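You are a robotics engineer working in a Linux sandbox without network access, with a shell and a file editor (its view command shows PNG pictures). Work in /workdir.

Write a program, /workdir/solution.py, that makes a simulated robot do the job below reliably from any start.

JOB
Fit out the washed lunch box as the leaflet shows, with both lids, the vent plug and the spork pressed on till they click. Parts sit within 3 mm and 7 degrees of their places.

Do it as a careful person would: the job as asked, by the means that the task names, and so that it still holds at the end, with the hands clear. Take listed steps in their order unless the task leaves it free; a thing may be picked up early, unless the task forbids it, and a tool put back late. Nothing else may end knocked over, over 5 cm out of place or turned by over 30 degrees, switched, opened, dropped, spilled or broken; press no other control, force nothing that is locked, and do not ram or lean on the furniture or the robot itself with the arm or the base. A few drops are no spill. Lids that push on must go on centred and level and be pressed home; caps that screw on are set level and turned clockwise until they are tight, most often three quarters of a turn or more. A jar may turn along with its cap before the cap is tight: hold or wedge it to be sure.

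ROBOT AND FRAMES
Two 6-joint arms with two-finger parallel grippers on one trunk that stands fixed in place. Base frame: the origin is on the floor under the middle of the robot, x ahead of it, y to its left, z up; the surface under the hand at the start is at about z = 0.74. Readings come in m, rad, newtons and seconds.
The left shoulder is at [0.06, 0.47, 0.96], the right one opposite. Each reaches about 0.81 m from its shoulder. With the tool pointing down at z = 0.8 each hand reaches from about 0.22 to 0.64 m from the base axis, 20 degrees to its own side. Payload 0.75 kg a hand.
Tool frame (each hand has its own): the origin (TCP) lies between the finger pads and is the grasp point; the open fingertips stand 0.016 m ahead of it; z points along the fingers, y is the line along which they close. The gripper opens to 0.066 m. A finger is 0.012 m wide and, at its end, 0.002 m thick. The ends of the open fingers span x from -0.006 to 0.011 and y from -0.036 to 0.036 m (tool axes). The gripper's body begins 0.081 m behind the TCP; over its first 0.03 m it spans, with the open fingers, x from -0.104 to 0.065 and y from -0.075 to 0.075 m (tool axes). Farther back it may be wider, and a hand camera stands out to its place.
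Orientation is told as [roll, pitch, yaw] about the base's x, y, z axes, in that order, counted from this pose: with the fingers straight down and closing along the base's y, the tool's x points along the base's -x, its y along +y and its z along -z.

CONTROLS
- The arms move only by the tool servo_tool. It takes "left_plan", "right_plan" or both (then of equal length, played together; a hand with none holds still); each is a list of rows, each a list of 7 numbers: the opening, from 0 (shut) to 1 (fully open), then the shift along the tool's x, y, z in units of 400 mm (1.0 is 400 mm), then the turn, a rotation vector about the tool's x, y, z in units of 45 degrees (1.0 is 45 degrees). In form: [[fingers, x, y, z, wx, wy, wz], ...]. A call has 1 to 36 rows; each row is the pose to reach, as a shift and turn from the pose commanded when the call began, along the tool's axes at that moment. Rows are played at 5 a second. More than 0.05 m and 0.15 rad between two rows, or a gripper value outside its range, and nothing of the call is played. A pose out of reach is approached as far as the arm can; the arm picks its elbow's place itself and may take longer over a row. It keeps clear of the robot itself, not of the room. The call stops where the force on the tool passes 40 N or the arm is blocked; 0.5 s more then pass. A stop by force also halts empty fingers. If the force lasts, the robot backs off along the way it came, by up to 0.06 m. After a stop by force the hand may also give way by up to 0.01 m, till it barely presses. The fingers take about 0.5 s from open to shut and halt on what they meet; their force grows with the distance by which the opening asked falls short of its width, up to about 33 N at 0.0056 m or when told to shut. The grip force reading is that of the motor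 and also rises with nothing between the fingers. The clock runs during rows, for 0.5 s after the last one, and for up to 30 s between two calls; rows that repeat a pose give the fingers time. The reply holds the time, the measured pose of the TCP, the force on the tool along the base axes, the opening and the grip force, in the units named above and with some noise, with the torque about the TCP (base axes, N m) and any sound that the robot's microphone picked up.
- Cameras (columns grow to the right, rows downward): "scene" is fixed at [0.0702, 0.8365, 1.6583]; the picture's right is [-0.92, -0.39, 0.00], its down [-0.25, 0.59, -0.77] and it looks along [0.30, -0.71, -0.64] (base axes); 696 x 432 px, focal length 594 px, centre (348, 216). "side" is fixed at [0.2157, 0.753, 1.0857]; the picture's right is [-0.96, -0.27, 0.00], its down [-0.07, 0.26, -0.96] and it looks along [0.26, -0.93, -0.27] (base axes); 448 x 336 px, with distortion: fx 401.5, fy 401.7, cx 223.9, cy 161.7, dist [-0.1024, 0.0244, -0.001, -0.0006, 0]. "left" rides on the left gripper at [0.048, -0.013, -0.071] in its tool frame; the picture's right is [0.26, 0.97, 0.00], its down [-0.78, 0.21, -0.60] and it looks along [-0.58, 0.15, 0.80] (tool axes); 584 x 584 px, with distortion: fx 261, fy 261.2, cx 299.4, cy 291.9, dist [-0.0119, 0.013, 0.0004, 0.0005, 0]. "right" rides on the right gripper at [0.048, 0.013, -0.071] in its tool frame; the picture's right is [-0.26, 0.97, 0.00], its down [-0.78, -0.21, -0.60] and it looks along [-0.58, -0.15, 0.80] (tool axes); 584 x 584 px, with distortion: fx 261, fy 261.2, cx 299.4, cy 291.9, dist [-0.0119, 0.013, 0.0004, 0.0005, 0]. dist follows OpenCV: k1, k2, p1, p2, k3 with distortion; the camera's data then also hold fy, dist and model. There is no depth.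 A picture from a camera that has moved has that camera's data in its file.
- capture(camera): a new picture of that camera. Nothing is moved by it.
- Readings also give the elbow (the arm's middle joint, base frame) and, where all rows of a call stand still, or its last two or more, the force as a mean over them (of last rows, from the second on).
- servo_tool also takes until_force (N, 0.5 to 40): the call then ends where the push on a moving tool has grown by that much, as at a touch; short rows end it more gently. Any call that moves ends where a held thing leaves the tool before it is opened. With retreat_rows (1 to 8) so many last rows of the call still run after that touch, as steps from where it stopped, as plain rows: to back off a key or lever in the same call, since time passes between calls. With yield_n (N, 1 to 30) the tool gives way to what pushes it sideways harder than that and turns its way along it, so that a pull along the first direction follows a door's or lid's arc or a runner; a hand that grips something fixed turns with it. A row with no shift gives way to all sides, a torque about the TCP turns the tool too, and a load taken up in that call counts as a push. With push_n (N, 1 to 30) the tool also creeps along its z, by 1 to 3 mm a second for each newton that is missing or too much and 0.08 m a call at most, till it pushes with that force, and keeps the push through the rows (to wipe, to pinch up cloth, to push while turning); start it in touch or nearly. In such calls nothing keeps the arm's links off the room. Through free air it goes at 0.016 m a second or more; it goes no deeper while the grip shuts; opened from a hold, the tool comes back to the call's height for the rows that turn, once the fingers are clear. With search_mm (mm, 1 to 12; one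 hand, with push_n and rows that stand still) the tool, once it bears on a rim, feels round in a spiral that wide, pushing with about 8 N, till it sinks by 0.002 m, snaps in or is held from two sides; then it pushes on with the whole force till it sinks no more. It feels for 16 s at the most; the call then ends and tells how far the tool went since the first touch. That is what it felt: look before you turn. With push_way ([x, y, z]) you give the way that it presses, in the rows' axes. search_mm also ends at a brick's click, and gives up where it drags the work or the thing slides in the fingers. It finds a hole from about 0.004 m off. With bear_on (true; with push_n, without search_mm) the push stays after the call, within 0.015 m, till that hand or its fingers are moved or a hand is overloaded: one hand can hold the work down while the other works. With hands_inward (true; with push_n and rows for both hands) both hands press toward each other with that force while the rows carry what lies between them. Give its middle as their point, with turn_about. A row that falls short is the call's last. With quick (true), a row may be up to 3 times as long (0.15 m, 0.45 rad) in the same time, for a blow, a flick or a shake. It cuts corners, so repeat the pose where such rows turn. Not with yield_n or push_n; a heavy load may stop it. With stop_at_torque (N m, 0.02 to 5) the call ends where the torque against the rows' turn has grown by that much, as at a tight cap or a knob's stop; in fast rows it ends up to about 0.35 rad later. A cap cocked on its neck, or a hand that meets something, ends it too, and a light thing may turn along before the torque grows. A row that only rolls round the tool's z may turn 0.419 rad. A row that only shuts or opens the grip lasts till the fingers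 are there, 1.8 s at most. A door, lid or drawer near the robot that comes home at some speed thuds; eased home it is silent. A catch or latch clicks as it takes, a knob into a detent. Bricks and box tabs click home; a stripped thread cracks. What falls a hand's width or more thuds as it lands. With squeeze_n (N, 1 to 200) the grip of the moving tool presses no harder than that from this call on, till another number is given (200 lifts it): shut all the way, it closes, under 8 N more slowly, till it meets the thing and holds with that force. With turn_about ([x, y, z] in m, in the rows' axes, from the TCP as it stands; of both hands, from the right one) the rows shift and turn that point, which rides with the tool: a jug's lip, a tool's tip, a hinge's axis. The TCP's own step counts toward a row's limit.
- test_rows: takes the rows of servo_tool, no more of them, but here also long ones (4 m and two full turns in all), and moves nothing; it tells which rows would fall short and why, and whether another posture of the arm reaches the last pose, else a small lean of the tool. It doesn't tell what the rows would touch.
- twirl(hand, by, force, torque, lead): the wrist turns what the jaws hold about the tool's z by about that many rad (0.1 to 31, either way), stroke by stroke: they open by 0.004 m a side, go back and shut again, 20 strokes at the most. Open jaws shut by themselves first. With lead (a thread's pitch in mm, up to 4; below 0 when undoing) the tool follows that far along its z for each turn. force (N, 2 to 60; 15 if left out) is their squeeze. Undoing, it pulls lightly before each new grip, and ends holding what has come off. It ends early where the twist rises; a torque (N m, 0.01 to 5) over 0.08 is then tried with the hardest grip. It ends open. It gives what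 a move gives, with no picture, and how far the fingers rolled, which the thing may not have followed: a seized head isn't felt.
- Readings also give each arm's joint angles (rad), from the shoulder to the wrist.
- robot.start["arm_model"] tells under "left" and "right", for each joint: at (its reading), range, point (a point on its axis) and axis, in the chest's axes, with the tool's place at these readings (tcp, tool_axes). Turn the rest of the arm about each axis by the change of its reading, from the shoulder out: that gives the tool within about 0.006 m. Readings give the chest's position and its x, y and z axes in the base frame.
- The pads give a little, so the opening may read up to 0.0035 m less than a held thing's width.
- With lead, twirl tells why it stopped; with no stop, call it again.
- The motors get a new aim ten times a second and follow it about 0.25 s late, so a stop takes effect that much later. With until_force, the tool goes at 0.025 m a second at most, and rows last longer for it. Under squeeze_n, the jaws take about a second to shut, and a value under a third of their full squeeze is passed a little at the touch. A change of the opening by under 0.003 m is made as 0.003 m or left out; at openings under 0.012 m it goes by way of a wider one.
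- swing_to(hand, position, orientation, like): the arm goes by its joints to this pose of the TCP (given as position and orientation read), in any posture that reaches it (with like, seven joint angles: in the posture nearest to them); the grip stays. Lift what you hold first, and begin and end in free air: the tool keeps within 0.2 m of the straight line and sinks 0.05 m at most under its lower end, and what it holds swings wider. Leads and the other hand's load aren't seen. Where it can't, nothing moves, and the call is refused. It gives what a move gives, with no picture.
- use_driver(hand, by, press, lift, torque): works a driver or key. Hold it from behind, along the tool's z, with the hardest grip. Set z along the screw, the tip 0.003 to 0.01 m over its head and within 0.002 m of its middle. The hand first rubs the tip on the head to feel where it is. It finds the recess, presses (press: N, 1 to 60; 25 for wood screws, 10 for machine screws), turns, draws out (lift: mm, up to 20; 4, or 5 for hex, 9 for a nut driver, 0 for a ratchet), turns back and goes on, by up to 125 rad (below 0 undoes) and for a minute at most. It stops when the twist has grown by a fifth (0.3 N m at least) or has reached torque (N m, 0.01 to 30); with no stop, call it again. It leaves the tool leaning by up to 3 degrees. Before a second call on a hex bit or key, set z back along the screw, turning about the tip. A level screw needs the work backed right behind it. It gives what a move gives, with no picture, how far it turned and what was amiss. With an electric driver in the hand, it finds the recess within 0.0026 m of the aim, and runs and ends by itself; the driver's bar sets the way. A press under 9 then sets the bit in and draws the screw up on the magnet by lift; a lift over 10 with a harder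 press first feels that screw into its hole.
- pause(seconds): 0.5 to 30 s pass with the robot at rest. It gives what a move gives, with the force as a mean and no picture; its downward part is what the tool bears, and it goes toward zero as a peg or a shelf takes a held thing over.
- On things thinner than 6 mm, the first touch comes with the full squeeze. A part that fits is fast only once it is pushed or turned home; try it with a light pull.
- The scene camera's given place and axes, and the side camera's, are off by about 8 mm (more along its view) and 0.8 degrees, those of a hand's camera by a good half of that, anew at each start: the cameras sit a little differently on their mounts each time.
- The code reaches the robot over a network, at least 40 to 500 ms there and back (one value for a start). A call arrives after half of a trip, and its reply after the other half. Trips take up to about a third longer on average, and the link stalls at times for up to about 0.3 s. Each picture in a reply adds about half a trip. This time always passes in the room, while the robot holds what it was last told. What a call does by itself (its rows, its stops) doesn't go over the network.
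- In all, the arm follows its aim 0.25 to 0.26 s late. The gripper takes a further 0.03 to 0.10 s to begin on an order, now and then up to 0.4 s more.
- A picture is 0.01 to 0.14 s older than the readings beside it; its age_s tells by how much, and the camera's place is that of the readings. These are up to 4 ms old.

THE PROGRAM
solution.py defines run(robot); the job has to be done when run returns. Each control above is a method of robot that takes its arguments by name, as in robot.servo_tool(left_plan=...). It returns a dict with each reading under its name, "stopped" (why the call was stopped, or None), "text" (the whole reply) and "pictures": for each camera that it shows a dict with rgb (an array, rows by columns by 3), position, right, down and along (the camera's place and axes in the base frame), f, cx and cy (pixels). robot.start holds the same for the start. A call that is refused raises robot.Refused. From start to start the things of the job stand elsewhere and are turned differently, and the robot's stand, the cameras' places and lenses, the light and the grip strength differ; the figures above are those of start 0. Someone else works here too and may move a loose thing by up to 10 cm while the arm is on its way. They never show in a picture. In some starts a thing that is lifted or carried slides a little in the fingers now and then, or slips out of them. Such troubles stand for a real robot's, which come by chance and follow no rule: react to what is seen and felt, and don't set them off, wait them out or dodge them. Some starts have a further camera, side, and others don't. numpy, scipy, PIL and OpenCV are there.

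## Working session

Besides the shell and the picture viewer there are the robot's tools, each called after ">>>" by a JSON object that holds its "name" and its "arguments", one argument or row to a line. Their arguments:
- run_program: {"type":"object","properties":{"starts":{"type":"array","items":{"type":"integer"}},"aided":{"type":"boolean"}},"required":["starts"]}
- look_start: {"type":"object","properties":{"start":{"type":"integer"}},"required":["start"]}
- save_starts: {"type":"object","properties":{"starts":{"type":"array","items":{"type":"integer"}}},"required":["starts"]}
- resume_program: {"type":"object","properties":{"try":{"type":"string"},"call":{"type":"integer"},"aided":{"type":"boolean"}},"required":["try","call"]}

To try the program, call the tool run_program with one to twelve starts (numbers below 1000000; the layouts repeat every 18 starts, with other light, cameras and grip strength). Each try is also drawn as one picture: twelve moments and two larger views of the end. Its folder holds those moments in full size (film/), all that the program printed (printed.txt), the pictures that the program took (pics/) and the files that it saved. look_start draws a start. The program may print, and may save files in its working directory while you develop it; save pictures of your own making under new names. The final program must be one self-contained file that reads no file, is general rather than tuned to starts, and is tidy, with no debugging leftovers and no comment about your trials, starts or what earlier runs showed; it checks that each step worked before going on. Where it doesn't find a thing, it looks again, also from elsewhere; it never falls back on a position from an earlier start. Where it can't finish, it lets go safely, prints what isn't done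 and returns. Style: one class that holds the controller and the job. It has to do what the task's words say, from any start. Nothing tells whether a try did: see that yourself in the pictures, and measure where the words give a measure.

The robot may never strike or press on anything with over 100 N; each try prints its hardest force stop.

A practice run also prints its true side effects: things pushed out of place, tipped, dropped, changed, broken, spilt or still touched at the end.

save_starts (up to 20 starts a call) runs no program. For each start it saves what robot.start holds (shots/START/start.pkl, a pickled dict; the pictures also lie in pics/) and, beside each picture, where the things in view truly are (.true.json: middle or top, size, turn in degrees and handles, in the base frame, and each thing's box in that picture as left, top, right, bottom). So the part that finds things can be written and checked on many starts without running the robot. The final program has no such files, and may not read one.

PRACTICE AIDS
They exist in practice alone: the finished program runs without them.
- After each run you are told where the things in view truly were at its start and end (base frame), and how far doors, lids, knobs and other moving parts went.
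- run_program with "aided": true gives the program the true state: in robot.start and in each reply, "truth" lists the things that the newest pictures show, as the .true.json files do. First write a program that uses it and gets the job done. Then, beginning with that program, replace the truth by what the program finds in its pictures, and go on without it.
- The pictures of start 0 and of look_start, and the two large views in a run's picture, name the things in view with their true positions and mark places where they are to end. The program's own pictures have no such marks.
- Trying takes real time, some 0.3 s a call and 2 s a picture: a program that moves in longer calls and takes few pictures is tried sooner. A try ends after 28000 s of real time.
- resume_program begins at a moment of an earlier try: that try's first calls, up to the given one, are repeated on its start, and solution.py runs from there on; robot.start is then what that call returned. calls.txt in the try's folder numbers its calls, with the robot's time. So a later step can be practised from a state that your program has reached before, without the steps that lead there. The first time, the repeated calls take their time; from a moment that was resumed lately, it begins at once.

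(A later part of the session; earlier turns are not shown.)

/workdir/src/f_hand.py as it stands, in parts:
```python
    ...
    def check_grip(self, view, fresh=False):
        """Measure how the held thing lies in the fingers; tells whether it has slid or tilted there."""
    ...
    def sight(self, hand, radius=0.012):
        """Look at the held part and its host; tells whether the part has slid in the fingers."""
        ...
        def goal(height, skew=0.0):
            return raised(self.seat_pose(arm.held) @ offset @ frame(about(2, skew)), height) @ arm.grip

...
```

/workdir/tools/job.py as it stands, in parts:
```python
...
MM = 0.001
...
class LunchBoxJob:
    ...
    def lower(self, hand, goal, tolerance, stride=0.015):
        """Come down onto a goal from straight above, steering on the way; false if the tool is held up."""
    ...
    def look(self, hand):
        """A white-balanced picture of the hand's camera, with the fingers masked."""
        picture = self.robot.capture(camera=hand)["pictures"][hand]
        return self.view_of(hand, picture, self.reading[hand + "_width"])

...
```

```bash
cd /workdir; cat src/d_survey.py src/e_plan.py
```

```text
    # ------------------------------------------------------------ finding things

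    def discover(self, view, name, spread=None):
        """The best fit of a thing anywhere in the picture, or None."""
        model, found = SHAPES[name], []
        mask = np.uint8(self.colour_map(view, model.pieces[0].colour) > 0.5) & (1 - view.fingers)
        _, _, stats, middles = cv2.connectedComponentsWithStats(
            cv2.morphologyEx(mask, cv2.MORPH_CLOSE, np.ones((3, 3), np.uint8)))
        points = model.pieces[0].points
        for foot in FEET.get(name, (0,)):
            spots = self.ground(view, middles, TABLE + foot + points[:, 2].mean())
            scale = view.focal[0] / norm(spots - self.camera(view)[:3, 3], axis=1)
            extent = stats[:, 2:4].max(1) / scale / norm(np.ptp(points, axis=0))
            likely = ((extent > 0.3) & (extent < 1.7) & (stats[:, 4] > 25)
                      & (spots[:, :2] > WORKSPACE[0]).all(1) & (spots[:, :2] < WORKSPACE[1]).all(1))
            for index in sorted(np.flatnonzero(likely[1:]) + 1, key=lambda k: -stats[k, 4])[:6]:
                for flip in (0, np.pi) if model.symmetry == 360 else (0,):
                    pose = level(*spots[index, :2], TABLE + foot, flip)
                    pose = pose @ frame(position=-points.mean(0) * (1, 1, 0))
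                    yaws = np.arange(-90, 90, 10) * DEG if model.symmetry else (0,)
                    fit = self.search(view, name, pose, 0.01 + 0.25 * model.size.max(), yaws, spread)
                    if self.credible(name, fit) and self.stands_free(name, fit.pose):
                        found.append(fit)
        return max(found, key=lambda fit: fit.count * fit.support, default=None)

    @staticmethod
    def credible(name, fit):
        return fit.support > 0.55 and fit.count >= (40 if SHAPES[name].size.max() > 0.1 else 12)

    def stands_free(self, name, pose):
        """Rules out the leaflet's pictures, and the box's ring in place of the pot."""
        if self.leaflet is not None and apply(inv(self.leaflet), pose[None, :3, 3])[0, 0] > 0:
            return False
        return name != "pot" or "box" not in self.where or (
            abs(apply(inv(self.where["box"]), pose[None, :3, 3])[0, :2]) > (0.095, 0.06)).any()

    def find_step(self, views, near, far):
        """The straight line across the table, between near and far, behind which it gets brighter."""
        x, y = np.arange(near, far, 0.002), np.arange(-0.4, 0.35, 0.01)
        points = np.stack(np.broadcast_arrays(x[:, None], y, TABLE), -1)
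        shades = []
        for view in views:
            pixels = self.project(view, apply(inv(self.camera(view)), points))
            shade = np.log(self.sample(view.hsv[..., 2].copy(), pixels) + 5)
            unseen = ((pixels < 0) | (pixels > view.image.shape[1::-1])).any(-1) | (self.sample(view.fingers, pixels) > 0)
            shade[unseen] = np.nan
            shades.append(np.clip(shade[4:] - shade[:-4], -0.6, 0.6))
        rise = np.float32(np.nansum(shades, 0) / np.maximum(np.isfinite(shades).sum(0), 1))
        yaws = np.arange(-20, 20.1, 0.5) * DEG
        rows = np.arange(len(rise))[:, None, None] - np.tan(yaws)[:, None] * y / 0.002
        lines = self.sample(rise, np.stack(np.broadcast_arrays(np.arange(len(y)), rows), -1)).reshape(rows.shape)
        row, turned = np.unravel_index(np.maximum(lines - 0.15, 0).sum(-1).argmax(), rows.shape[:2])
        return level(x[row + 2], 0, TABLE, yaws[turned])

    def viewpoint(self, hand, target, distance, roll=0.0, lean=0.0):
        """A pose from which the camera has the target above the fingers in its picture."""
        toward = np.arctan2(*(target - SHOULDER[hand])[1::-1])
        rolls, leans = np.mgrid[-150:151:15, -10:61:5].reshape(2, -1) * DEG
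        poses = (frame(pointing(toward + rolls, leans, toward), target)
                 @ frame(position=(0.14 * distance - 0.048, 0, 0.071 - distance)))
        cost = abs(leans - lean) + 0.4 * abs(rolls - roll) + 30 * np.maximum(0, SAFE_HEIGHT - poses[:, 2, 3])
        cost += 10 * (self.slack(hand, poses) < 0.02) + 10 * (self.gap_to_leaflet(poses) < 0.02)
        return poses[cost.argmin()]

    def gap_to_leaflet(self, poses):
        if self.leaflet is None:
            return np.ones(poses.shape[:-2])
        points = apply(inv(self.leaflet) @ poses, GRIPPER_BODY)
        return (LEAFLET_SLOPE * points[..., 2] - points[..., 0]).min(-1)

    def look_at(self, hand, target, distance, **options):
        self.travel(hand, self.viewpoint(hand, np.asarray(target), distance, **options))
        return self.look(hand)

    def travel(self, hand, goal):
        """Go to a pose over the top of everything, with the other hand out of the way."""
        other = HANDS[hand == "left"]
        if norm(self.arms[other].goal[:3, 3] - PARKED[other][:3, 3]) > 0.02:
            self.transfer(other, PARKED[other])
        self.transfer(hand, goal)

    def transfer(self, hand, goal):
        start = self.arms[hand].goal
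        poses = [raised(pose, SAFE_HEIGHT - pose[2, 3]) for pose in (start, goal) if pose[2, 3] < SAFE_HEIGHT - 0.005]
        self.move(hand, *(self.within_reach(hand, pose) for pose in poses + [goal]))

    def within_reach(self, hand, pose):
        """The pose, drawn toward the shoulder or pushed away from it as far as the joints demand."""
        inward = (SHOULDER[hand] - pose[:3, 3]) * (1, 1, 0)
        shares = np.outer(np.linspace(0, 0.25, 51), (1, -1)).ravel()
        poses = frame(position=np.outer(shares, inward)) @ pose
        return poses[np.argmax(self.slack(hand, poses) > 0)]

    def park(self, hand):
        """Go to the side, where an absolute move makes sure of the commanded pose."""
        self.transfer(hand, PARKED[hand])
        aim = tool_pose(hand, self.arms[hand].aim)
        tilt = aim[:3, :3] @ DOWN
        orientation = [np.arctan2(tilt[2, 1], tilt[2, 2]), -np.arcsin(tilt[2, 0]), yaw_of(tilt)]
        self.reading = self.robot.swing_to(hand=hand, position=aim[:3, 3].tolist(),
                                           orientation=[float(angle) for angle in orientation])

    def overview(self, hand):
        side = np.sign(SHOULDER[hand][1])
        return [self.look_at(hand, (x, side * y, TABLE), 0.36, roll=side * roll * DEG, lean=15 * DEG)
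                for x, y, roll in ((0.35, 0.32, 30), (0.54, 0.3, 15), (0.54, 0.06, 30), (0.35, 0.06, 45))]

    def survey(self):
        """Calibrate both arms on the box, and find everything on the table."""
        for hand in HANDS:
            self.park(hand)
            self.set_opening(hand, FULL_OPENING)
        views = []
        for hand in HANDS[::-1]:
            own = self.overview(hand)
            self.calibrate_camera(own)
            for view in own:
                self.sight_box(view)
            for roll, lean, distance in ((0, 10, 0.2), (-80, 20, 0.2), (-140, 10, 0.24), (140, 25, 0.24), (70, 10, 0.2), (0, 35, 0.22)):
                if "box" in self.where:
                    own.append(self.look_at(hand, self.where["box"][:3, 3] + (0, 0, 0.03), distance,
                                            roll=roll * DEG, lean=lean * DEG))
                    self.sight_box(own[-1])
            views += own
        self.table_edge = self.find_step(views, 0.1, 0.34)
        self.leaflet = self.find_step(views, 0.56, 0.82)
        for name in SHAPES:
            if name != "box":
                fits = [fit for fit in (self.discover(view, name) for view in views[:4] + views[10:14]) if fit]
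                if fits:
                    self.where[name] = flatten(max(fits, key=lambda fit: fit.count * fit.support).pose)
                    self.feet[name] = min(FEET.get(name, (0,)), key=lambda z: abs(TABLE + z - self.where[name][2, 3]))
        return views

    def sight_box(self, view):
        fit = self.search(view, "box", self.where["box"], 0.04, spread=LOOSE) if "box" in self.where else None
        if fit:
            flipped = self.fit(view, "box", fit.pose @ frame(about(2, np.pi)), LOOSE, reaches=(3, 2.5))
            fit = flipped if flipped.count > fit.count + 8 else fit
        if not fit or not self.credible("box", fit):
            fit = self.discover(view, "box", LOOSE)
        if fit:
            seen = inv(self.camera(view)) @ fit.pose
            self.note_box(view, fit)
            self.calibrate()
            self.where["box"] = flatten(self.camera(view) @ seen, TABLE)

    # ------------------------------------------------------------ planning

    def clearance(self, poses, opening, scene):
        """How far the gripper stays from the things when it comes down to these poses."""
        points, room = gripper(opening)
        least = (apply(poses, points)[..., 2] - room).min(-1) - TABLE + 0.002
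        for name, pose in scene.items():
            if norm(poses[..., :2, 3] - pose[:2, 3], axis=-1).min() > 0.28:
                continue
            local = np.float32(apply(inv(pose) @ poses, points))
            for low, high in SHAPES[name].solids:
                radius = 0 if SHAPES[name].symmetry else high[0]
                x, y = (abs(local[..., k] - (low[k] + high[k]) / 2) - (high[k] - low[k]) / 2 + radius for k in (0, 1))
                beside = np.hypot(np.maximum(x, 0), np.maximum(y, 0)) + np.minimum(np.maximum(x, y), 0) - radius
                least = np.minimum(least, (np.maximum(beside, local[..., 2] - high[2]) - room).min(-1))
        return least

    def crowding(self, poses, opening, scene):
        gap = self.clearance(poses, opening, scene)
        return np.where(gap > 0.5 * MM, 3 * ramp(gap, 6 * MM, 0) ** 2, np.inf)

    def strain(self, hand, poses, lift):
        """Cost of tool poses, and of lifting from them: a stretched arm and a leaning tool are clumsy."""
        errors = self.arms[hand].errors
        wrist = poses[..., :3, 3] - WRIST_TO_TOOL * poses[..., :3, 2] - SHOULDER[hand] - errors[6:9]
        stretch = np.maximum(norm(wrist, axis=-1), norm(wrist + (0, 0, lift), axis=-1))
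        cost = (np.maximum(stretch - 0.56, 0) / 0.015) ** 2 + (1 + poses[..., 2, 2]) * 12
        return np.where(stretch < 0.6, cost, np.inf)

    def access(self, hand, name, pose, lift, opening, scene):
        """Cost of each grip on each of a thing's equal turns at this pose."""
        tools = (pose @ SHAPES[name].turns)[:, None] @ HANDLING[name].grips
        cost = self.strain(hand, tools, lift)
        near = np.isfinite(cost)
        if near.any():
            tools = tools[near]
            joints = self.joints_for(hand, np.array([tools, raised(tools, lift)]))
            free = ((joints > JOINT_LOW) & (joints < JOINT_HIGH)).all((0, 2)) & (self.gap_to_leaflet(tools) > 0.012)
            cost[near] += np.where(free, 0.08 * joints[0, :, 5] ** 2 + self.crowding(tools, opening, scene), np.inf)
        return cost

    def others(self, name):
        return {other: pose for other, pose in self.scene().items() if other != name}

    def pick_cost(self, hand, name):
        how = HANDLING[name]
        return self.access(hand, name, self.scene()[name], LIFT, how.width + how.gap, self.others(name))

    def put_cost(self, hand, name, target, lift):
        return self.access(hand, name, target, lift, HANDLING[name].width + HANDLING[name].release, self.others(name))

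    def plan(self, name, target, lift, picks):
        """The best way to take a thing to the target with one grip, or None."""
        plans = []
        for hand, pick in picks.items():
            if np.isfinite(pick).any():
                put = self.put_cost(hand, name, target, lift)
                costs = pick.min(0) + put.min(0)
                best, turns = costs.argmin(), SHAPES[name].turns
                plans.append(SimpleNamespace(
                    hand=hand, cost=costs[best], grip=HANDLING[name].grips[best],
                    source=self.scene()[name] @ turns[pick[:, best].argmin()], turn=turns[put[:, best].argmin()]))
        return min((plan for plan in plans if np.isfinite(plan.cost)), key=lambda plan: plan.cost, default=None)

    def plan_fitting(self, name):
        place = SEATS[name]
        return self.plan(name, raised(self.seat_pose(name), place.drop), place.stops[0] - place.drop, self.picks(name))

    def picks(self, name):
        return {hand: self.pick_cost(hand, name) for hand in HANDS}

    def seat_pose(self, name, box=None):
        """Where a part belongs, with the box where it is or at these poses."""
        host = SEATS[name].host
        if host == "box":
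            return (self.where["box"] if box is None else box) @ SEATS[name].pose
        return (self.scene()[host] if box is None else self.seat_pose(host, box)) @ SEATS[name].pose

    @staticmethod
    def apart(name, poses, other, pose):
        """Gap between the footprints of two things, at least."""
        offset = inv(pose) @ poses
        turned, shift = offset[..., :2, :2], offset[..., :2, 3]
        own, theirs = SHAPES[name].size[:2] / 2, SHAPES[other].size[:2] / 2
        along_theirs = abs(shift) - theirs - (abs(turned) @ own if SHAPES[name].symmetry else own)
        along_own = (abs(np.einsum("...ij,...i->...j", turned, shift)) - own
                     - (theirs @ abs(turned) if SHAPES[other].symmetry else theirs))
        return np.maximum(along_theirs, along_own).max(-1)

    def table_spots(self, name, pitch, half_width, yaws):
        """Poses at which a thing stands well on the table and short of the leaflet."""
        x, y, yaw = (values.ravel() for values in np.meshgrid(
            np.arange(0.24, 0.6, pitch), np.arange(-half_width, half_width, pitch), yaws))
        poses = level(x, y, TABLE, yaw)
        corners = grid((-500, 500), (-500, 500), 0) * SHAPES[name].size
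        return poses[(apply(inv(self.table_edge) @ poses, corners)[..., 0].min(-1) > 0.012)
                     & (apply(inv(self.leaflet) @ poses, corners)[..., 0].max(-1) < -0.03)]

    def reach_cost(self, hand, name, poses, lift, crowding=0):
        """Cost of each grip at each of many poses, by the arm's reach alone."""
        grips = SHAPES[name].turns[:, None] @ HANDLING[name].grips
        return (self.strain(hand, poses[:, None, None] @ grips, lift) + crowding).min(1)

    def fitting_cost(self, name, boxes):
        """Cost of fitting a part with the box at each of these poses; a small part may be put down on the way."""
        order = list(SEATS)
        home = level(0, 0)
        scene = {"box": home, **{part: self.seat_pose(part, home) for part in order[:order.index(name)]}}
        tools = (raised(self.seat_pose(name, home), SEATS[name].drop) @ SHAPES[name].turns)[:, None] @ HANDLING[name].grips
        crowding = self.crowding(tools, HANDLING[name].width + HANDLING[name].release, scene)
        picks = np.array([pick.min(0) for pick in self.picks(name).values()])[:, None]
        puts = np.array([self.reach_cost(hand, name, self.seat_pose(name, boxes), SEATS[name].stops[0], crowding)
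                         for hand in HANDS])
        detour = 4 + min(picks.min(), 10) if name in SMALL_PARTS else 30
        return np.minimum((picks + puts).min((0, 2)), np.minimum(detour + puts.min((0, 2)), 60))

    def work_place(self):
        """Where the box should stand for the arms to reach what is left to do, and the parts in the way."""
        boxes = self.table_spots("box", 0.012, 0.13, np.arange(0, 360, 15) * DEG)
        boxes = boxes[boxes[:, 0, 3] < 0.5]
        loose = {name: pose for name, pose in self.where.items() if name != "box"}
        lacks = {name: ROOM.get(name, 0.025) - self.apart("box", boxes, name, pose) for name, pose in loose.items()}
        cost = sum(np.where(lack > 0, 4 if name in SMALL_PARTS else np.inf, 0) for name, lack in lacks.items())
        free = np.flatnonzero(np.isfinite(cost))
        picks = self.picks("box")
        cost = cost[free] + np.min([(pick.min(0) + self.reach_cost(hand, "box", boxes[free], LIFT)).min(1)
                                    for hand, pick in picks.items()], 0) / 2 + 3
        boxes, cost = np.concatenate([[self.where["box"]], boxes[free]]), np.r_[0, cost]
        cost = cost + sum(self.fitting_cost(name, boxes) for name in SEATS if name in loose)
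        for index in np.argsort(cost)[:60]:
            if index == 0:
                break
            if self.plan("box", boxes[index], LIFT, picks):
                return boxes[index], [name for name, lack in lacks.items() if lack[free[index - 1]] > 0]
        return None, []

    def resting_place(self, name, box):
        """A free spot to which a small part can be taken, and from which it can be fitted."""
        yaws = np.arange(0, 180, 30) * DEG if SHAPES[name].symmetry else (0,)
        spots = self.table_spots(name, 0.02, 0.34, yaws)
        scene = list(self.others(name).items()) + [("box", box)]
        gap = np.min([self.apart(name, spots, other, pose) for other, pose in scene], 0)
        spots, cost = spots[gap > 0.028], 3 * ramp(gap[gap > 0.028], 0.06, 0.028)
        picks, seat = self.picks(name), self.seat_pose(name, box)[None]
        rests = {hand: self.reach_cost(hand, name, spots, LIFT) for hand in HANDS}
        cost += np.min([(picks[hand].min(0) + rests[hand]).min(1) for hand in HANDS], 0)
        tidy = 10 * ramp(-HANDLING[name].grips[:, 2, 2], np.cos(15 * DEG), np.cos(40 * DEG))
        onward = [(rests[hand] + tidy + self.reach_cost(hand, name, seat, SEATS[name].stops[0])).min(1) for hand in HANDS]
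        cost += np.minimum(np.min(onward, 0), 20) + 3 * norm(spots[:, :2, 3] - self.scene()[name][:2, 3], axis=1)
        for spot in spots[np.argsort(cost)[:20]]:
            plan = self.plan(name, spot, LIFT, picks)
            if plan:
                return spot, plan
        return None, None
```

```bash
cd /workdir; cat src/f_hand.py; cat tools/devjob.py; cat tools/build.sh
```

```text
    # ------------------------------------------------------------ handling

    def track(self, view, name, radius=0.012):
        """Update a thing's pose from a picture; tells whether it is there."""
        foot = self.fitted[name][2, 3] if name in self.fitted else self.feet.get(name, 0)
        fit = self.search(view, name, flatten(self.scene()[name], TABLE + foot), radius)
        self.note("track", name, fit.count, fit.support, step_of(inv(self.scene()[name]) @ fit.pose), fit.doubt)  #dev
        if not self.credible(name, fit):
            return False
        if name in self.fitted:
            self.where["box"] = fit.pose @ inv(self.fitted[name])
        else:
            self.where[name] = fit.pose
        return True

    def turned_round(self, view, name):
        """Tell the ends of a thing apart; true if they had been mistaken."""
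        if SHAPES[name].symmetry != 360:
            return False
        fits = [self.fit(view, name, self.where[name] @ frame(about(2, flip))) for flip in (0, np.pi)]
        self.note("flip", [(f.count, round(float(f.support), 2)) for f in fits])  #dev
        if fits[1].count * fits[1].support <= fits[0].count * fits[0].support + 2:
            return False
        self.where[name] = fits[1].pose
        return True

    def check_grip(self, view, fresh=False):
        """Measure how the held thing lies in the fingers; tells whether it has slid or tilted there."""
        arm, tool = self.arms[view.hand], self.true_pose(view.hand, view.joints)
        pads = tool @ frame(position=PAD - (0, 0, 0.003))

        def refit(drop, tilt, spread, reaches):
            start = raised(pads, -drop * MM) @ frame(about(1, tilt * DEG))
            fit = self.fit(view, arm.held, start @ inv(pads) @ tool @ inv(arm.grip), spread, pivot=start, reaches=reaches)
            fit.merit = fit.count * (1 - 0.002 * abs(drop) - 0.003 * abs(tilt) - 0.03 * (drop * tilt != 0))
            return fit

        fit = steady = refit(0, 0, SLIPPED, (7, 4, 2.5)) if fresh else refit(0, 0, IN_HAND, (3, 2.5))
        if steady.support < 0.7 or (steady.count < 150 and steady.support < 0.9):
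            tilts = (0, -4, 4, -8, 8, -14, 14) + ((-22, 22, -32, 32) if steady.support < 0.5 else ())
            fit = max((refit(drop, tilt, SLIPPED, (4, 2.5)) for drop in (0, 3, 6, 9, -3) for tilt in tilts),
                      key=lambda fit: fit.merit)
        if fit.merit < 1.06 * steady.count + 3:
            fit = steady
        self.note("grip", arm.held, steady.count, steady.support, steady.step, *(() if fit is steady else ("SLID", fit.count, fit.support, step_of(inv(pads) @ fit.pose @ arm.grip @ inv(tool) @ pads))))  #dev
        if fit.support < 0.35 or fit.count < 12:
            raise RuntimeError(f"the {arm.held} is not seen in the fingers")
        if fit is not steady or fit.support > 0.75:
            spin = 0 if SHAPES[arm.held].symmetry else yaw_of(arm.grip @ inv(tool) @ fit.pose)
            arm.grip = frame(about(2, spin)) @ inv(fit.pose) @ tool
        return fit is not steady

    def holds(self, hand):
        return abs(self.reading[hand + "_width"] - HANDLING[self.arms[hand].held].width + 0.001) < 0.002

    def pick(self, name, plan):
        hand, arm, how = plan.hand, self.arms[plan.hand], HANDLING[name]
        self.where[name], goal = plan.source, plan.source @ plan.grip
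        self.travel(hand, raised(goal, SAFE_HEIGHT - goal[2, 3]))
        self.set_opening(hand, how.width + how.gap)
        self.move(hand, raised(goal, LIFT))
        view = self.look(hand)
        if not self.track(view, name) or self.turned_round(view, name):
            raise RuntimeError(f"the {name} does not lie as expected")
        goal = self.where[name] @ plan.grip
        self.approach(hand, raised(goal, LIFT - 0.012), 2 * MM)
        if not self.lower(hand, goal, 1 * MM):
            raise RuntimeError(f"the fingers do not get down beside the {name}")
        self.relax(hand)
        before = self.tool(hand)
        width = self.set_opening(hand, 0)
        grip = inv(self.where[name]) @ self.tool(hand)
        along = (inv(goal) @ before)[:3, 3] * (1, 0, 1)
        tilt = turn_of((inv(plan.grip) @ grip)[:3, :3])[1]
        arm.held, arm.grip = name, plan.grip @ frame(about(1, tilt), along)
        self.note("closed", width / MM, np.r_[along], tilt / DEG, self.reading[hand + "_gripper_force"])  #dev
        if not self.holds(hand):
            raise RuntimeError(f"the fingers did not close on the {name}")
        del self.where[name]
        self.rise(hand, LIFT)
        arm.goal = raised(goal, LIFT)
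        self.check_grip(self.look(hand), fresh=True)

    def carry(self, hand, target):
        """Take the held thing, level and over the top of everything, to above the target."""
        arm, shoulder = self.arms[hand], SHOULDER[hand]
        start, goal = arm.goal, target @ arm.grip
        height = max(SAFE_HEIGHT - 0.02, goal[2, 3] + 0.012)
        first, last = (self.joints_for(hand, pose) for pose in (start, goal))
        swing = yaw_of(target @ inv(start @ inv(arm.grip)))
        rough = (last - first)[0] - (last - first)[5]
        swing = rough + wrap(swing - rough)
        share = np.linspace(0, 1, 4 + int(abs(swing) / 0.2))
        ends = [complex(*(pose[:2, 3] - shoulder[:2])) for pose in (start, goal)]
        spots = ends[0] * (ends[1] / ends[0]) ** share
        poses = frame(about(2, swing * (share - 1)) @ goal[:3, :3],
                      np.c_[spots.real + shoulder[0], spots.imag + shoulder[1], np.full(len(share), height)])
        return self.move(hand, *(self.within_reach(hand, pose) for pose in poses))

    def track_veiled_box(self, view):
        """Update the box's pose from its outline, which shows faintly through the held lid."""
        box = flatten(self.where["box"], TABLE)
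        fit = max((self.fit_pieces(view, VEILED_BOX, box @ level(x * MM, y * MM, 0), STANDING, self.others("box"))
                   for x in (0, -5, 5) for y in (0, -5, 5)), key=lambda fit: fit.count)
        self.note("veiled", fit.count, fit.support, step_of(inv(self.where["box"]) @ fit.pose), fit.doubt)  #dev
        if not self.credible("box", fit) or fit.doubt[:2].max() > 0.5 * MM:
            return False
        self.where["box"] = fit.pose
        return True

    def beacon(self):
        """The thing by which the box is located."""
        return "lid" if "lid" in self.fitted else "box"

    def sight(self, hand, radius=0.012):
        """Look at the held part and its host; tells whether the part has slid in the fingers."""
        view, name = self.look(hand), self.arms[hand].held
        slid, host = self.check_grip(view), self.beacon()
        if name != "lid":
            seen = self.track(view, host, radius)
        else:
            seen = (self.scene()[name] - self.seat_pose(name))[2, 3] < 0.03 or self.track_veiled_box(view)
        if not seen:
            raise RuntimeError(f"the {host} is not where it was")
        return slid

    def line_up(self, hand, offset, height):
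        """Hold the part at this height over its place, as the camera sees the two."""
        arm = self.arms[hand]
        for _ in range(4):
            self.approach(hand, raised(self.seat_pose(arm.held) @ offset, height) @ arm.grip, 0.8 * MM)
            self.sight(hand)
            arm.goal = raised(self.seat_pose(arm.held) @ offset, height) @ arm.grip
            miss = self.miss(hand)
            self.note("line up", height / MM, miss)  #dev
            if norm(miss[:2]) < 2 * MM and norm(miss[3:]) < 2.5 * DEG:
                self.lower(hand, arm.goal, 0.7 * MM)
                return
        raise RuntimeError(f"the {arm.held} does not line up with its place")

    def height_over_seat(self, hand):
        """How far the highest point of the held part's underside is above its place."""
        name = self.arms[hand].held
        corners = grid((-500, 500), (-500, 500), 0) * SHAPES[name].size
        return apply(inv(self.seat_pose(name)) @ self.scene()[name], corners)[:, 2].max()

    def slide_in(self, hand, offset):
        """Bring the part down to its place, looking on the way; tells whether it got there."""
        arm, place = self.arms[hand], SEATS[self.arms[hand].held]

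        def goal(height, skew=0.0):
            return raised(self.seat_pose(arm.held) @ offset @ frame(about(2, skew)), height) @ arm.grip

        if place.skew:
            skew = max((-place.skew, place.skew), key=lambda skew: self.slack(hand, goal(place.stops[0], skew)))
            self.line_up(hand, offset @ frame(about(2, skew)), place.stops[0])
            if not self.lower(hand, goal(place.stops[1], skew), 1 * MM, 0.005) or self.sight(hand):
                return False
            self.move(hand, goal(place.stops[1]))
            if self.sight(hand):
                return False
            self.lower(hand, goal(place.stops[1]), 0.6 * MM, 0.003)
            if self.lower(hand, goal(0.03), 1.5 * MM, 0.003):
                self.lower(hand, goal(place.drop or -0.008), 3 * MM, 0.005)
        else:
            self.line_up(hand, offset, place.stops[1])
            self.lower(hand, goal(-0.008), 3 * MM, 0.003)
            self.sight(hand)
        self.note("sunk", self.height_over_seat(hand) / MM, step_of(inv(self.seat_pose(arm.held) @ offset) @ self.scene()[arm.held]))  #dev
        return self.height_over_seat(hand) < place.within

    def press(self, hand, most):
        """Push straight down, harder and harder, till it clicks."""
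        arm, snaps, start = self.arms[hand], self.snaps, self.tool(hand)[2, 3]
        give = -jacobian(hand, self.joints(hand), self.working_point(hand))[2] / STIFFNESS
        for _ in range(14):
            wanted = most - self.reading[hand + "_wrist_force"][2]
            if self.snaps > snaps or wanted < 1 or self.tool(hand)[2, 3] < start - 0.005:
                break
            if not self.follow(hand, [arm.aim + min(wanted, 5) * give]):
                break
            self.note("  press", self.miss(hand), self.reading[hand + "_wrist_force"])  #dev

    def release(self, hand):
        """Let go and draw the hand up; returns where the thing was left."""
        arm, how = self.arms[hand], HANDLING[self.arms[hand].held]
        self.relax(hand)
        pose = arm.goal @ inv(arm.grip)
        arm.held = arm.grip = None
        self.set_opening(hand, how.width + how.release)
        self.rise(hand, 0.045)
        arm.goal = raised(arm.goal, 0.045)
        return pose

    def push_home(self, hand, name):
        """Press with the shut fingertips on the top of the part under them."""
        arm = self.arms[hand]
        self.set_opening(hand, 0)
        top = self.scene()[name][2, 3] + SHAPES[name].solids[:, 1, 2].max()
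        goal = raised(arm.goal, top - apply(arm.goal, PAD[None])[0, 2])
        self.approach(hand, raised(goal, 0.009), 1 * MM)
        self.lower(hand, raised(goal, -0.008), 3 * MM, 0.003)
        self.press(hand, 38)
        self.relax(hand)
        self.rise(hand, LIFT)
        arm.goal = raised(goal, LIFT)

    def insert(self, hand, name, turned):
        arm, place, snaps = self.arms[hand], SEATS[name], self.snaps
        hover = raised(self.seat_pose(name) @ turned, place.stops[0])
        if name == "lid":
            hover = frame(position=0.04 * (hover @ arm.grip)[:3, 0] * (1, 1, 0)) @ hover
        self.carry(hand, hover)
        self.sight(hand, 0.03)
        if name != "lid" and not place.skew:
            self.approach(hand, raised(self.seat_pose(name) @ turned, place.stops[0]) @ arm.grip, 1.5 * MM)
        for x, y in ((0, 0), (0, 0), (0, 1), (0, -1), (1, 0), (-1, 0)):
            if self.slide_in(hand, level(x * MM, y * MM, 0) @ turned):
                break
            self.note("BLOCKED")  #dev
            self.rise(hand, place.stops[0 if place.skew else 1] + 0.006 - (self.scene()[name] - self.seat_pose(name))[2, 3])
        else:
            raise RuntimeError(f"the {name} does not go into its place")
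        if place.clicks and self.snaps == snaps:
            self.press(hand, 22)
        self.release(hand)
        self.fitted[name] = inv(self.where["box"]) @ self.seat_pose(name)
        if place.clicks and self.snaps == snaps:
            self.push_home(hand, name)
        self.note("snaps", self.snaps - snaps)  #dev

    def measure(self, view, name):
        """A fitted part's pose in the box, as the picture shows it, or None."""
        if not self.track(view, self.beacon()):
            return None
        fit = self.fit(view, name, self.scene()[name], SEATED, reaches=(4, 3, 2.5))
        self.note("measure", name, fit.count, fit.support, step_of(inv(self.seat_pose(name)) @ fit.pose), fit.doubt)  #dev
        return inv(self.where["box"]) @ fit.pose if self.credible(name, fit) else None

    def shift(self, name, target, plan):
        """Take a thing to another place on the table."""
        hand, arm = plan.hand, self.arms[plan.hand]
        self.pick(name, plan)
        self.carry(hand, target @ plan.turn)
        self.check_grip(self.look(hand))
        goal = target @ plan.turn @ arm.grip
        self.approach(hand, raised(goal, 0.008), 2 * MM)
        self.lower(hand, raised(goal, -0.008), 4 * MM, 0.003)
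        self.where[name] = flatten(self.release(hand), TABLE)
        return self.track(self.look(hand), name)

    def inspect(self, name):
        """Look at a thing from close by, and tell its ends apart."""
        target = self.where[name][:3, 3]
        hand = min(HANDS, key=lambda hand: norm(target - SHOULDER[hand]))
        view = self.look_at(hand, target + (0, 0, 0.02), 0.15)
        if not self.track(view, name, 0.03):
            return False
        self.turned_round(view, name)
        return True
"""logging wrapper used while developing"""
import sys,pickle,traceback,time
sys.path.insert(0,'/workdir/tools')
from off import *
class Tap:
    def __init__(s,robot): s.r=robot;s.start=robot.start;s.Refused=robot.Refused;s.calls=[];s.truth={t['name']:t for t in robot.start.get('truth',[])};s.job=None
    def __getattr__(s,n):
        def f(**kw):
            r=getattr(s.r,n)(**kw);rec=dict(r);J=s.job
            for t in r.get('truth') or []: s.truth[t['name']]=t
            if rec.get('pictures'):
                rec['pictures']={k:{**p,'rgb':cv2.imencode('.png',p['rgb'])[1]} for k,p in rec['pictures'].items()}
            st=state(J) if J is not None and n=='capture' else None
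            s.calls.append((n,kw,rec,st));return r
        return f
    def true(s,name): return tpose(list(s.truth.values()),name)
def state(J): return pickle.dumps({k:v for k,v in vars(J).items() if k not in('robot','views') and not(k=='reading' and v is J.robot.start)})
def mark(J,T,label):
    J.reading=T.pause(seconds=.5);T.calls[-1]=T.calls[-1][:3]+(state(J),);print('MARK',label,len(T.calls))
def devrun(robot,body,cls=None,resume=None):
    T=Tap(robot)
    if resume:
        D=load(resume[0]);J=(cls or LunchBoxJob)(SimpleNamespace(start=D['start']));J.robot=T;vars(J).update(pickle.loads(D['calls'][resume[1]-1][3]));T.start=D['start']
        T.calls=D['calls'][:resume[1]]
        for c in T.calls:
            for t in c[2].get('truth') or []: T.truth[t['name']]=t
    else: J=(cls or LunchBoxJob)(T)
    T.job=J
    try: body(J,T)
    except BaseException: traceback.print_exc(file=sys.stdout)
    finally: pickle.dump(dict(start=T.start,calls=T.calls,arms=J.arms,where=J.where),open('log.pkl','wb'))
def compare(J,T):
    G=J.where['box']@inv(T.true('box'))
    for n in SHAPES:
        t=T.true(n)
        if t is None: continue
        if n not in J.where: print('  MISSING',n);continue
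        d=inv(G@t)@J.where[n];s=SHAPES[n].symmetry
        print('  %s %s yaw %.1f'%(n,(d[:3,3]/MM).round(1),((yaw_of(d)/DEG+s/2)%s-s/2) if s else 0),end=';')
    print()
def load(run):
    D=pickle.load(open(glob.glob(f'/workdir/runs/{run}*')[0]+'/log.pkl','rb'));return D
def shots(D): return [i for i,c in enumerate(D['calls']) if c[0]=='capture']
def viewat(D,i,final=False):
    """job state and view at call i"""
    J=LunchBoxJob(SimpleNamespace(start=D['start']));n,kw,rec,st=D['calls'][i];st=pickle.loads(st)
    if isinstance(st,dict): vars(J).update(st)
    else: J.arms,J.where,rd=st;J.reading=rd or J.reading
    if final:
        for h in HANDS: J.arms[h].errors=D['arms'][h].errors
    h=kw['camera'];p=dict(rec['pictures'][h]);p['rgb']=cv2.imdecode(p['rgb'],1)
    return J,J.view_of(h,p,J.reading[h+'_width']),rec.get('truth')
def trace(D):
    """commanded and measured joints after every motion call"""
    J=LunchBoxJob(SimpleNamespace(start=D['start']));aim={h:J.read_pose(h) for h in HANDS};out=[]
    for i,(n,kw,rec,st) in enumerate(D['calls']):
        if n=='capture':continue
        J.reading=rec
        if n=='servo_tool':
            h=[k for k in kw if k.endswith('_plan')][0][:-5];aim[h]=aim[h]@nudge(np.array(kw[h+'_plan'][-1][1:])*ROW_UNITS)
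            if rec['stopped']:aim[h]=J.read_pose(h)
            out.append(SimpleNamespace(i=i,h=h,cmd=joints_of(h,aim[h]),q=J.joints(h),aim=aim[h],pose=J.read_pose(h),rec=rec,rows=len(kw[h+'_plan'])))
    return out
np.set_printoptions(precision=1,suppress=True,linewidth=200)
def rel(T,name,host='box'):
    t=next(t for t in T.truth.values() if t['name']==TN.get(name,name));d=inv(T.true(host))@T.true(name);print('TRUE',name,d[:3,3]/MM,round(yaw_of(d)/DEG),'tilt',t['tilt'],t['foot_top_z'])
cd /workdir/src; cat $(ls [a-z]*_*.py | sort -t_ -k1,1) > /workdir/tools/job.py
```

```bash
cd /workdir; python - <<'E'
p='src/f_hand.py';s=open(p).read()
s=s.replace("""            self.lower(hand, goal(-0.008), 3 * MM, 0.003)
            self.sight(hand)
""","""            self.lower(hand, goal(-0.008), 3 * MM, 0.003)
            self.check_grip(self.look(hand))
""")
open(p,'w').write(s)
E
sh tools/build.sh; cat tools/off.py tools/show.py tools/showh.py
```

```text
import sys,pickle,glob,time,importlib
sys.path.insert(0,'/workdir/tools')
from job import *
from mont import mont
np.set_printoptions(precision=2,suppress=True,linewidth=200)
TN={'box':'lunch box','pot':'dressing pot','pot lid':'dressing pot lid','lid':'lunch box lid','plug':'vent plug','rack':'peg rack','rest':'spork rest'}
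def tpose(truth,name):
    t=next((t for t in truth if t['name']==TN.get(name,name)),None)
    return None if t is None else level(*t['centre'][:2],t['foot_top_z'][0],t['yaw']*DEG)
def old(run):
    D=pickle.load(open(glob.glob(f'/workdir/runs/{run}*')[0]+'/log.pkl','rb'))
    return LunchBoxJob(SimpleNamespace(start=D['start'])),D['log']
def oldview(J,e): return J.view_of(e['cam'],e['pic'],e['read'][e['cam']+'_width'])
def pic(J,v,things=(),fits=(),sc=1.5,crop=None,gain=None,fingers=False):
    g=gain or min(2.2,200/np.percentile(v.image,97))
    im=cv2.resize(np.clip(v.image[...,::-1]*g,0,255).astype(np.uint8),None,fx=sc,fy=sc,interpolation=cv2.INTER_CUBIC)
    def dot(p,c,r=.8):
        if np.isfinite(p).all(): cv2.circle(im,tuple(int(x) for x in ((p+.5)*sc-.5)*16),int(16*r),c,-1,cv2.LINE_AA,4)
    for n,pose in things:
        for pc in (SHAPES[n].pieces if isinstance(n,str) else n):
            for p in J.outline(v,pc.points,inv(J.camera(v))@pose)[1][::2]: dot(p,(255,0,255),.6)
    for f in fits:
        for p,a in zip(f.edges,f.agrees): dot(p,(0,255,0) if a else (0,0,255),.6)
    if fingers: cv2.drawContours(im,cv2.findContours(cv2.resize(v.fingers,None,fx=sc,fy=sc),0,1)[0],-1,(0,255,255),1)
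    if crop: im=im[max(0,int(crop[1]*sc)):int(crop[3]*sc),max(0,int(crop[0]*sc)):int(crop[2]*sc)]
    return im
def ss(s): return np.r_[s[:3]/MM,s[3:]/DEG]
def calib_old(run,h,idx,truthcal=True):
    J,L=old(run);J.calibrate_camera([oldview(J,L[i]) for i in idx][:3])
    for rep in range(2):
        J.sightings=[]
        for i in idx:
            v=oldview(J,L[i]);f=J.search(v,'box',tpose(L[i]['truth'],'box'),.04,spread=LOOSE);J.note_box(v,f);J.calibrate()
    return J,L
def ortho(J,views,poses,o,u,w,ur,wr,res=6,gain=1.5,grid=10):
    a=np.arange(ur[0],ur[1],1/res)+.5/res;b=np.arange(wr[1],wr[0],-1/res)-.5/res
    X=(np.array(o,float)+a[None,:,None]*np.array(u,float)+b[:,None,None]*np.array(w,float))/1000;st=[]
    for v,P in zip(views,poses):
        uv=J.project(v,apply(inv(J.camera(v))@P,X));im=J.sample(v.image,uv)[...,::-1].copy()
        im[~((uv>0).all(-1)&(uv<583).all(-1)&(J.sample(v.fingers,uv)==0))]=np.nan;st.append(im)
    import warnings;warnings.simplefilter('ignore')
    im=np.clip(np.nan_to_num(np.nanmedian(st,0))*gain,0,255).astype(np.uint8);ov=im.copy()
    for x in range(int(np.ceil(ur[0]/grid))*grid,int(ur[1])+1,grid):
        c=int((x-ur[0])*res);cv2.line(ov,(c,0),(c,im.shape[0]),(0,255,255),1)
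        for m in (im,ov):cv2.putText(m,str(x),(c+2,12),0,.42,(255,255,255),1)
    for y in range(int(np.ceil(wr[0]/grid))*grid,int(wr[1])+1,grid):
        c=int((wr[1]-y)*res);cv2.line(ov,(0,c),(im.shape[1],c),(0,255,255),1)
        for m in (im,ov):cv2.putText(m,str(y),(2,c-2),0,.42,(255,255,255),1)
    return cv2.addWeighted(im,.72,ov,.28,0)
"""show.py RUN call[:name,name] ... : pictures with fits redone"""
from devjob import *
D=load(sys.argv[1]);ims=[];sc=float(sys.argv[2])
for a in sys.argv[3:]:
    i,_,names=a.partition(':');i=str(min(k+1 for k in shots(D) if k+1>=int(i)));J,v,tr=viewat(D,int(i)-1);fits=[];J.robot=SimpleNamespace(calls=[0]*int(i))
    f0=J.fit_pieces
    def spy(*a,**k): fits.append(f0(*a,**k));return fits[-1]
    J.fit_pieces=spy;keep=[]
    for n in filter(None,names.replace('_',' ').split(',')):
        fits.clear();J.check_grip(v) if n=='g' else J.track(v,n);keep.append(max(fits,key=lambda f:f.count))
    im=pic(J,v,fits=keep,sc=sc,crop=(0,0,584,500));cv2.putText(im,i,(4,20),0,.7,(0,255,255),2);ims.append(im)
mont(ims,'../view/a.png',3 if len(ims)!=4 else 2)
"""showh.py RUN scale call ... : held part, steady fit, with truth relative to host"""
from devjob import *
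D=load(sys.argv[1]);ims=[];sc=float(sys.argv[2])
for a in sys.argv[3:]:
    i=min(k+1 for k in shots(D) if k+1>=int(a));J,v,tr=viewat(D,i-1);J.robot=SimpleNamespace(calls=[0]*i);arm=J.arms[v.hand];n=arm.held
    P=J.scene()[n];f=J.fit(v,n,P,IN_HAND,pivot=J.tool(v.hand)@frame(position=PAD));T=tpose(tr,n);B=tpose(tr,'box')
    e=inv(J.where['box'])@P
    print(i,n,f.count,round(f.support,2),'est',e[:3,3]*1000,'lean %.1f'%(lean_of(e)/DEG),'true',T is not None and B is not None and ((inv(B)@T)[:3,3]*1000,[t['tilt'] for t in tr if t['name']==TN.get(n,n)]),'w %.1f'%(v.opening*1000))
    im=pic(J,v,things=[(n,P)],fits=[f],sc=sc,crop=(200,20,420,360));cv2.putText(im,str(i),(4,20),0,.7,(0,255,255),2);ims.append(im)
mont(ims,'../view/a.png',4)
```

>>> {"name": "resume_program", "arguments": {
  "try": "015_start15",
  "call": 267,
  "aided": true
}}

```text
start 15: the program ran to its end; ended at 448 s after 59 calls; force stops 0; side effects: none; picture: runs/017_start15/film.png
truly, at the start (base frame, m): lunch box middle [0.409, -0.071, 0.77], turned 153.0 degrees; dressing pot middle [0.335, 0.324, 0.76], turned 24.0 degrees; long divider middle [0.545, 0.168, 0.774], turned -65.0 degrees; short divider middle [0.507, 0.151, 0.774], turned -65.0 degrees; ice pack middle [0.297, 0.123, 0.751], turned 9.0 degrees; dressing pot lid middle [0.39, 0.14, 0.746], turned -150.0 degrees; lunch box lid middle [0.475, -0.352, 0.757], turned 96.0 degrees; vent plug middle [0.611, -0.097, 0.75], turned -93.0 degrees; spork middle [0.299, -0.267, 0.757], turned -92.0 degrees; spork rest middle [0.299, -0.262, 0.746], turned -92.0 degrees; peg rack middle [0.527, 0.16, 0.755], turned -65.0 degrees
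truly, at the end (base frame, m): lunch box middle [0.367, -0.003, 0.77], turned -163.0 degrees; dressing pot middle [0.311, 0.01, 0.764], turned -22.0 degrees; long divider middle [0.356, -0.006, 0.768], turned -73.0 degrees; short divider middle [0.32, -0.018, 0.768], turned 17.0 degrees; ice pack middle [0.407, 0.009, 0.755], turned 18.0 degrees; dressing pot lid middle [0.311, 0.01, 0.782], turned -166.0 degrees; lunch box lid middle [0.474, -0.353, 0.757], turned 94.0 degrees; vent plug middle [0.611, -0.097, 0.75], turned -93.0 degrees; spork middle [0.299, -0.267, 0.757], turned -92.0 degrees; spork rest middle [0.299, -0.262, 0.746], turned -92.0 degrees; juice jug middle [0.37, 0.557, 0.774], turned -90.0 degrees; dust cover middle [0.545, 0.575, 0.778], turned -90.0 degrees; juicer motor base middle [0.48, 0.775, 0.779], turned -90.0 degrees; peg rack middle [0.527, 0.16, 0.755], turned -66.0 degrees
```

```bash
cd /workdir; grep -v "^\[[0-9]*\]     down\|lowered" runs/017_start15/full.txt | cut -c1-170
```

```text
[269] track ice pack 179 0.98 [ 0.2  0.4  1.1 -0.1 -0.1  0.2] [0.1 0.1 0.2 0.3 0.3 0.1]
===== ice pack left 1.8752257302728548 -10.0
[273] track ice pack 197 0.96 [-0.3  0.6  0.3  0.1 -0.2 -0. ] [0.1 0.1 0.1 0.2 0.3 0.1]
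[281] closed 41.2 [ 0.3 -0.   0.1] -0.2 33.3
[283] grip ice pack 194 0.96 [ 1.  -0.1 -0.   0.3  0.1  0. ]
[285] grip ice pack 190 0.94 [ 0.  -0.   0.1  0.1 -0.1 -0. ]
[285] track box 146 0.81 [ 1.1  1.3  0.5  0.3 -0.4  0.1] [0.1 0.1 0.2 0.1 0.2 0.1]
[295] grip ice pack 168 0.83 [-0.   0.1 -0.1  0.  -0.1  0. ]
[295] track box 168 0.97 [-0.   0.   0.6 -0.2 -0.1  0. ] [0.1 0.1 0.1 0.1 0.1 0.1]
[295] line up 18.0 [ 0.7  0.2  2.7 -0.4 -0.1  0.2]
[303] grip ice pack 124 0.61 [-0.2  0.  -0.1 -0.1  0.2 -0.1]
[303] sunk -0.33 [-0.7  1.9 -0.5  0.1  0.4 -0.2]
[306] snaps 0
[307] track box 181 0.94 [-1.6  1.4 -0.3  0.  -0.1 -0.5] [0.1 0.2 0.1 0.1 0.2 0.1]
[307] measure ice pack 133 0.7 [ 0.1  1.7 -1.3  0.1 -0.   0.5] [0.1 0.1 0.1 0.2 0.2 0.1]
TRUE ice pack [-41.8   0.2   4. ] -179 tilt 0 [0.744, 0.766]
MARK ice pack 308
[311] track lid 743 0.92 [ 1.2 -0.4  1.2  0.2  0.2  0. ] [0.1 0.  0.1 0.1 0.1 0. ]
[311] flip [(750, 0.93), (622, 0.73)]
===== lid right 0.5741005447029748 -5.0
[315] track lid 435 0.84 [-0.2  0.3 -0.   0.  -0.1  0.1] [0.1 0.  0.1 0.1 0.1 0.1]
[315] flip [(433, 0.83), (353, 0.59)]
[323] closed 13.3 [0.1 0.  0.3] -0.05 32.8
[325] grip lid 307 0.86 [-0.2  0.2 -0.1  0.4  0.  -0.2]
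[326] STOPPED stopped in row 4 (right hand): the held thing left the tool; the commanded pose is now the measured one
Traceback (most recent call last):
  File "/workdir/tools/devjob.py", line 29, in devrun
    try: body(J,T)
         ~~~~^^^^^
  File "solution.py", line 7, in body
    J.pick(n,p);J.insert(p.hand,n,p.turn);J.measure(J.look(p.hand),n);rel(T,n);mark(J,T,n)
                ~~~~~~~~^^^^^^^^^^^^^^^^^
  File "/workdir/tools/job.py", line 1301, in insert
    self.carry(hand, hover)
    ~~~~~~~~~~^^^^^^^^^^^^^
  File "/workdir/tools/job.py", line 1186, in carry
    return self.move(hand, *(self.within_reach(hand, pose) for pose in poses))
           ~~~~~~~~~^^^^^^^^^^^^^^^^^^^^^^^^^^^^^^^^^^^^^^^^^^^^^^^^^^^^^^^^^^
  File "/workdir/tools/job.py", line 435, in move
    return self.follow(hand, waypoints)
           ~~~~~~~~~~~^^^^^^^^^^^^^^^^^
  File "/workdir/tools/job.py", line 415, in follow
    return self.play(hand, path[1:] + path[-1:], **options)
           ~~~~~~~~~^^^^^^^^^^^^^^^^^^^^^^^^^^^^^^^^^^^^^^^
  File "/workdir/tools/job.py", line 403, in play
    raise RuntimeError(f"the {arm.held} slipped out of the fingers")
RuntimeError: the lid slipped out of the fingers
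```

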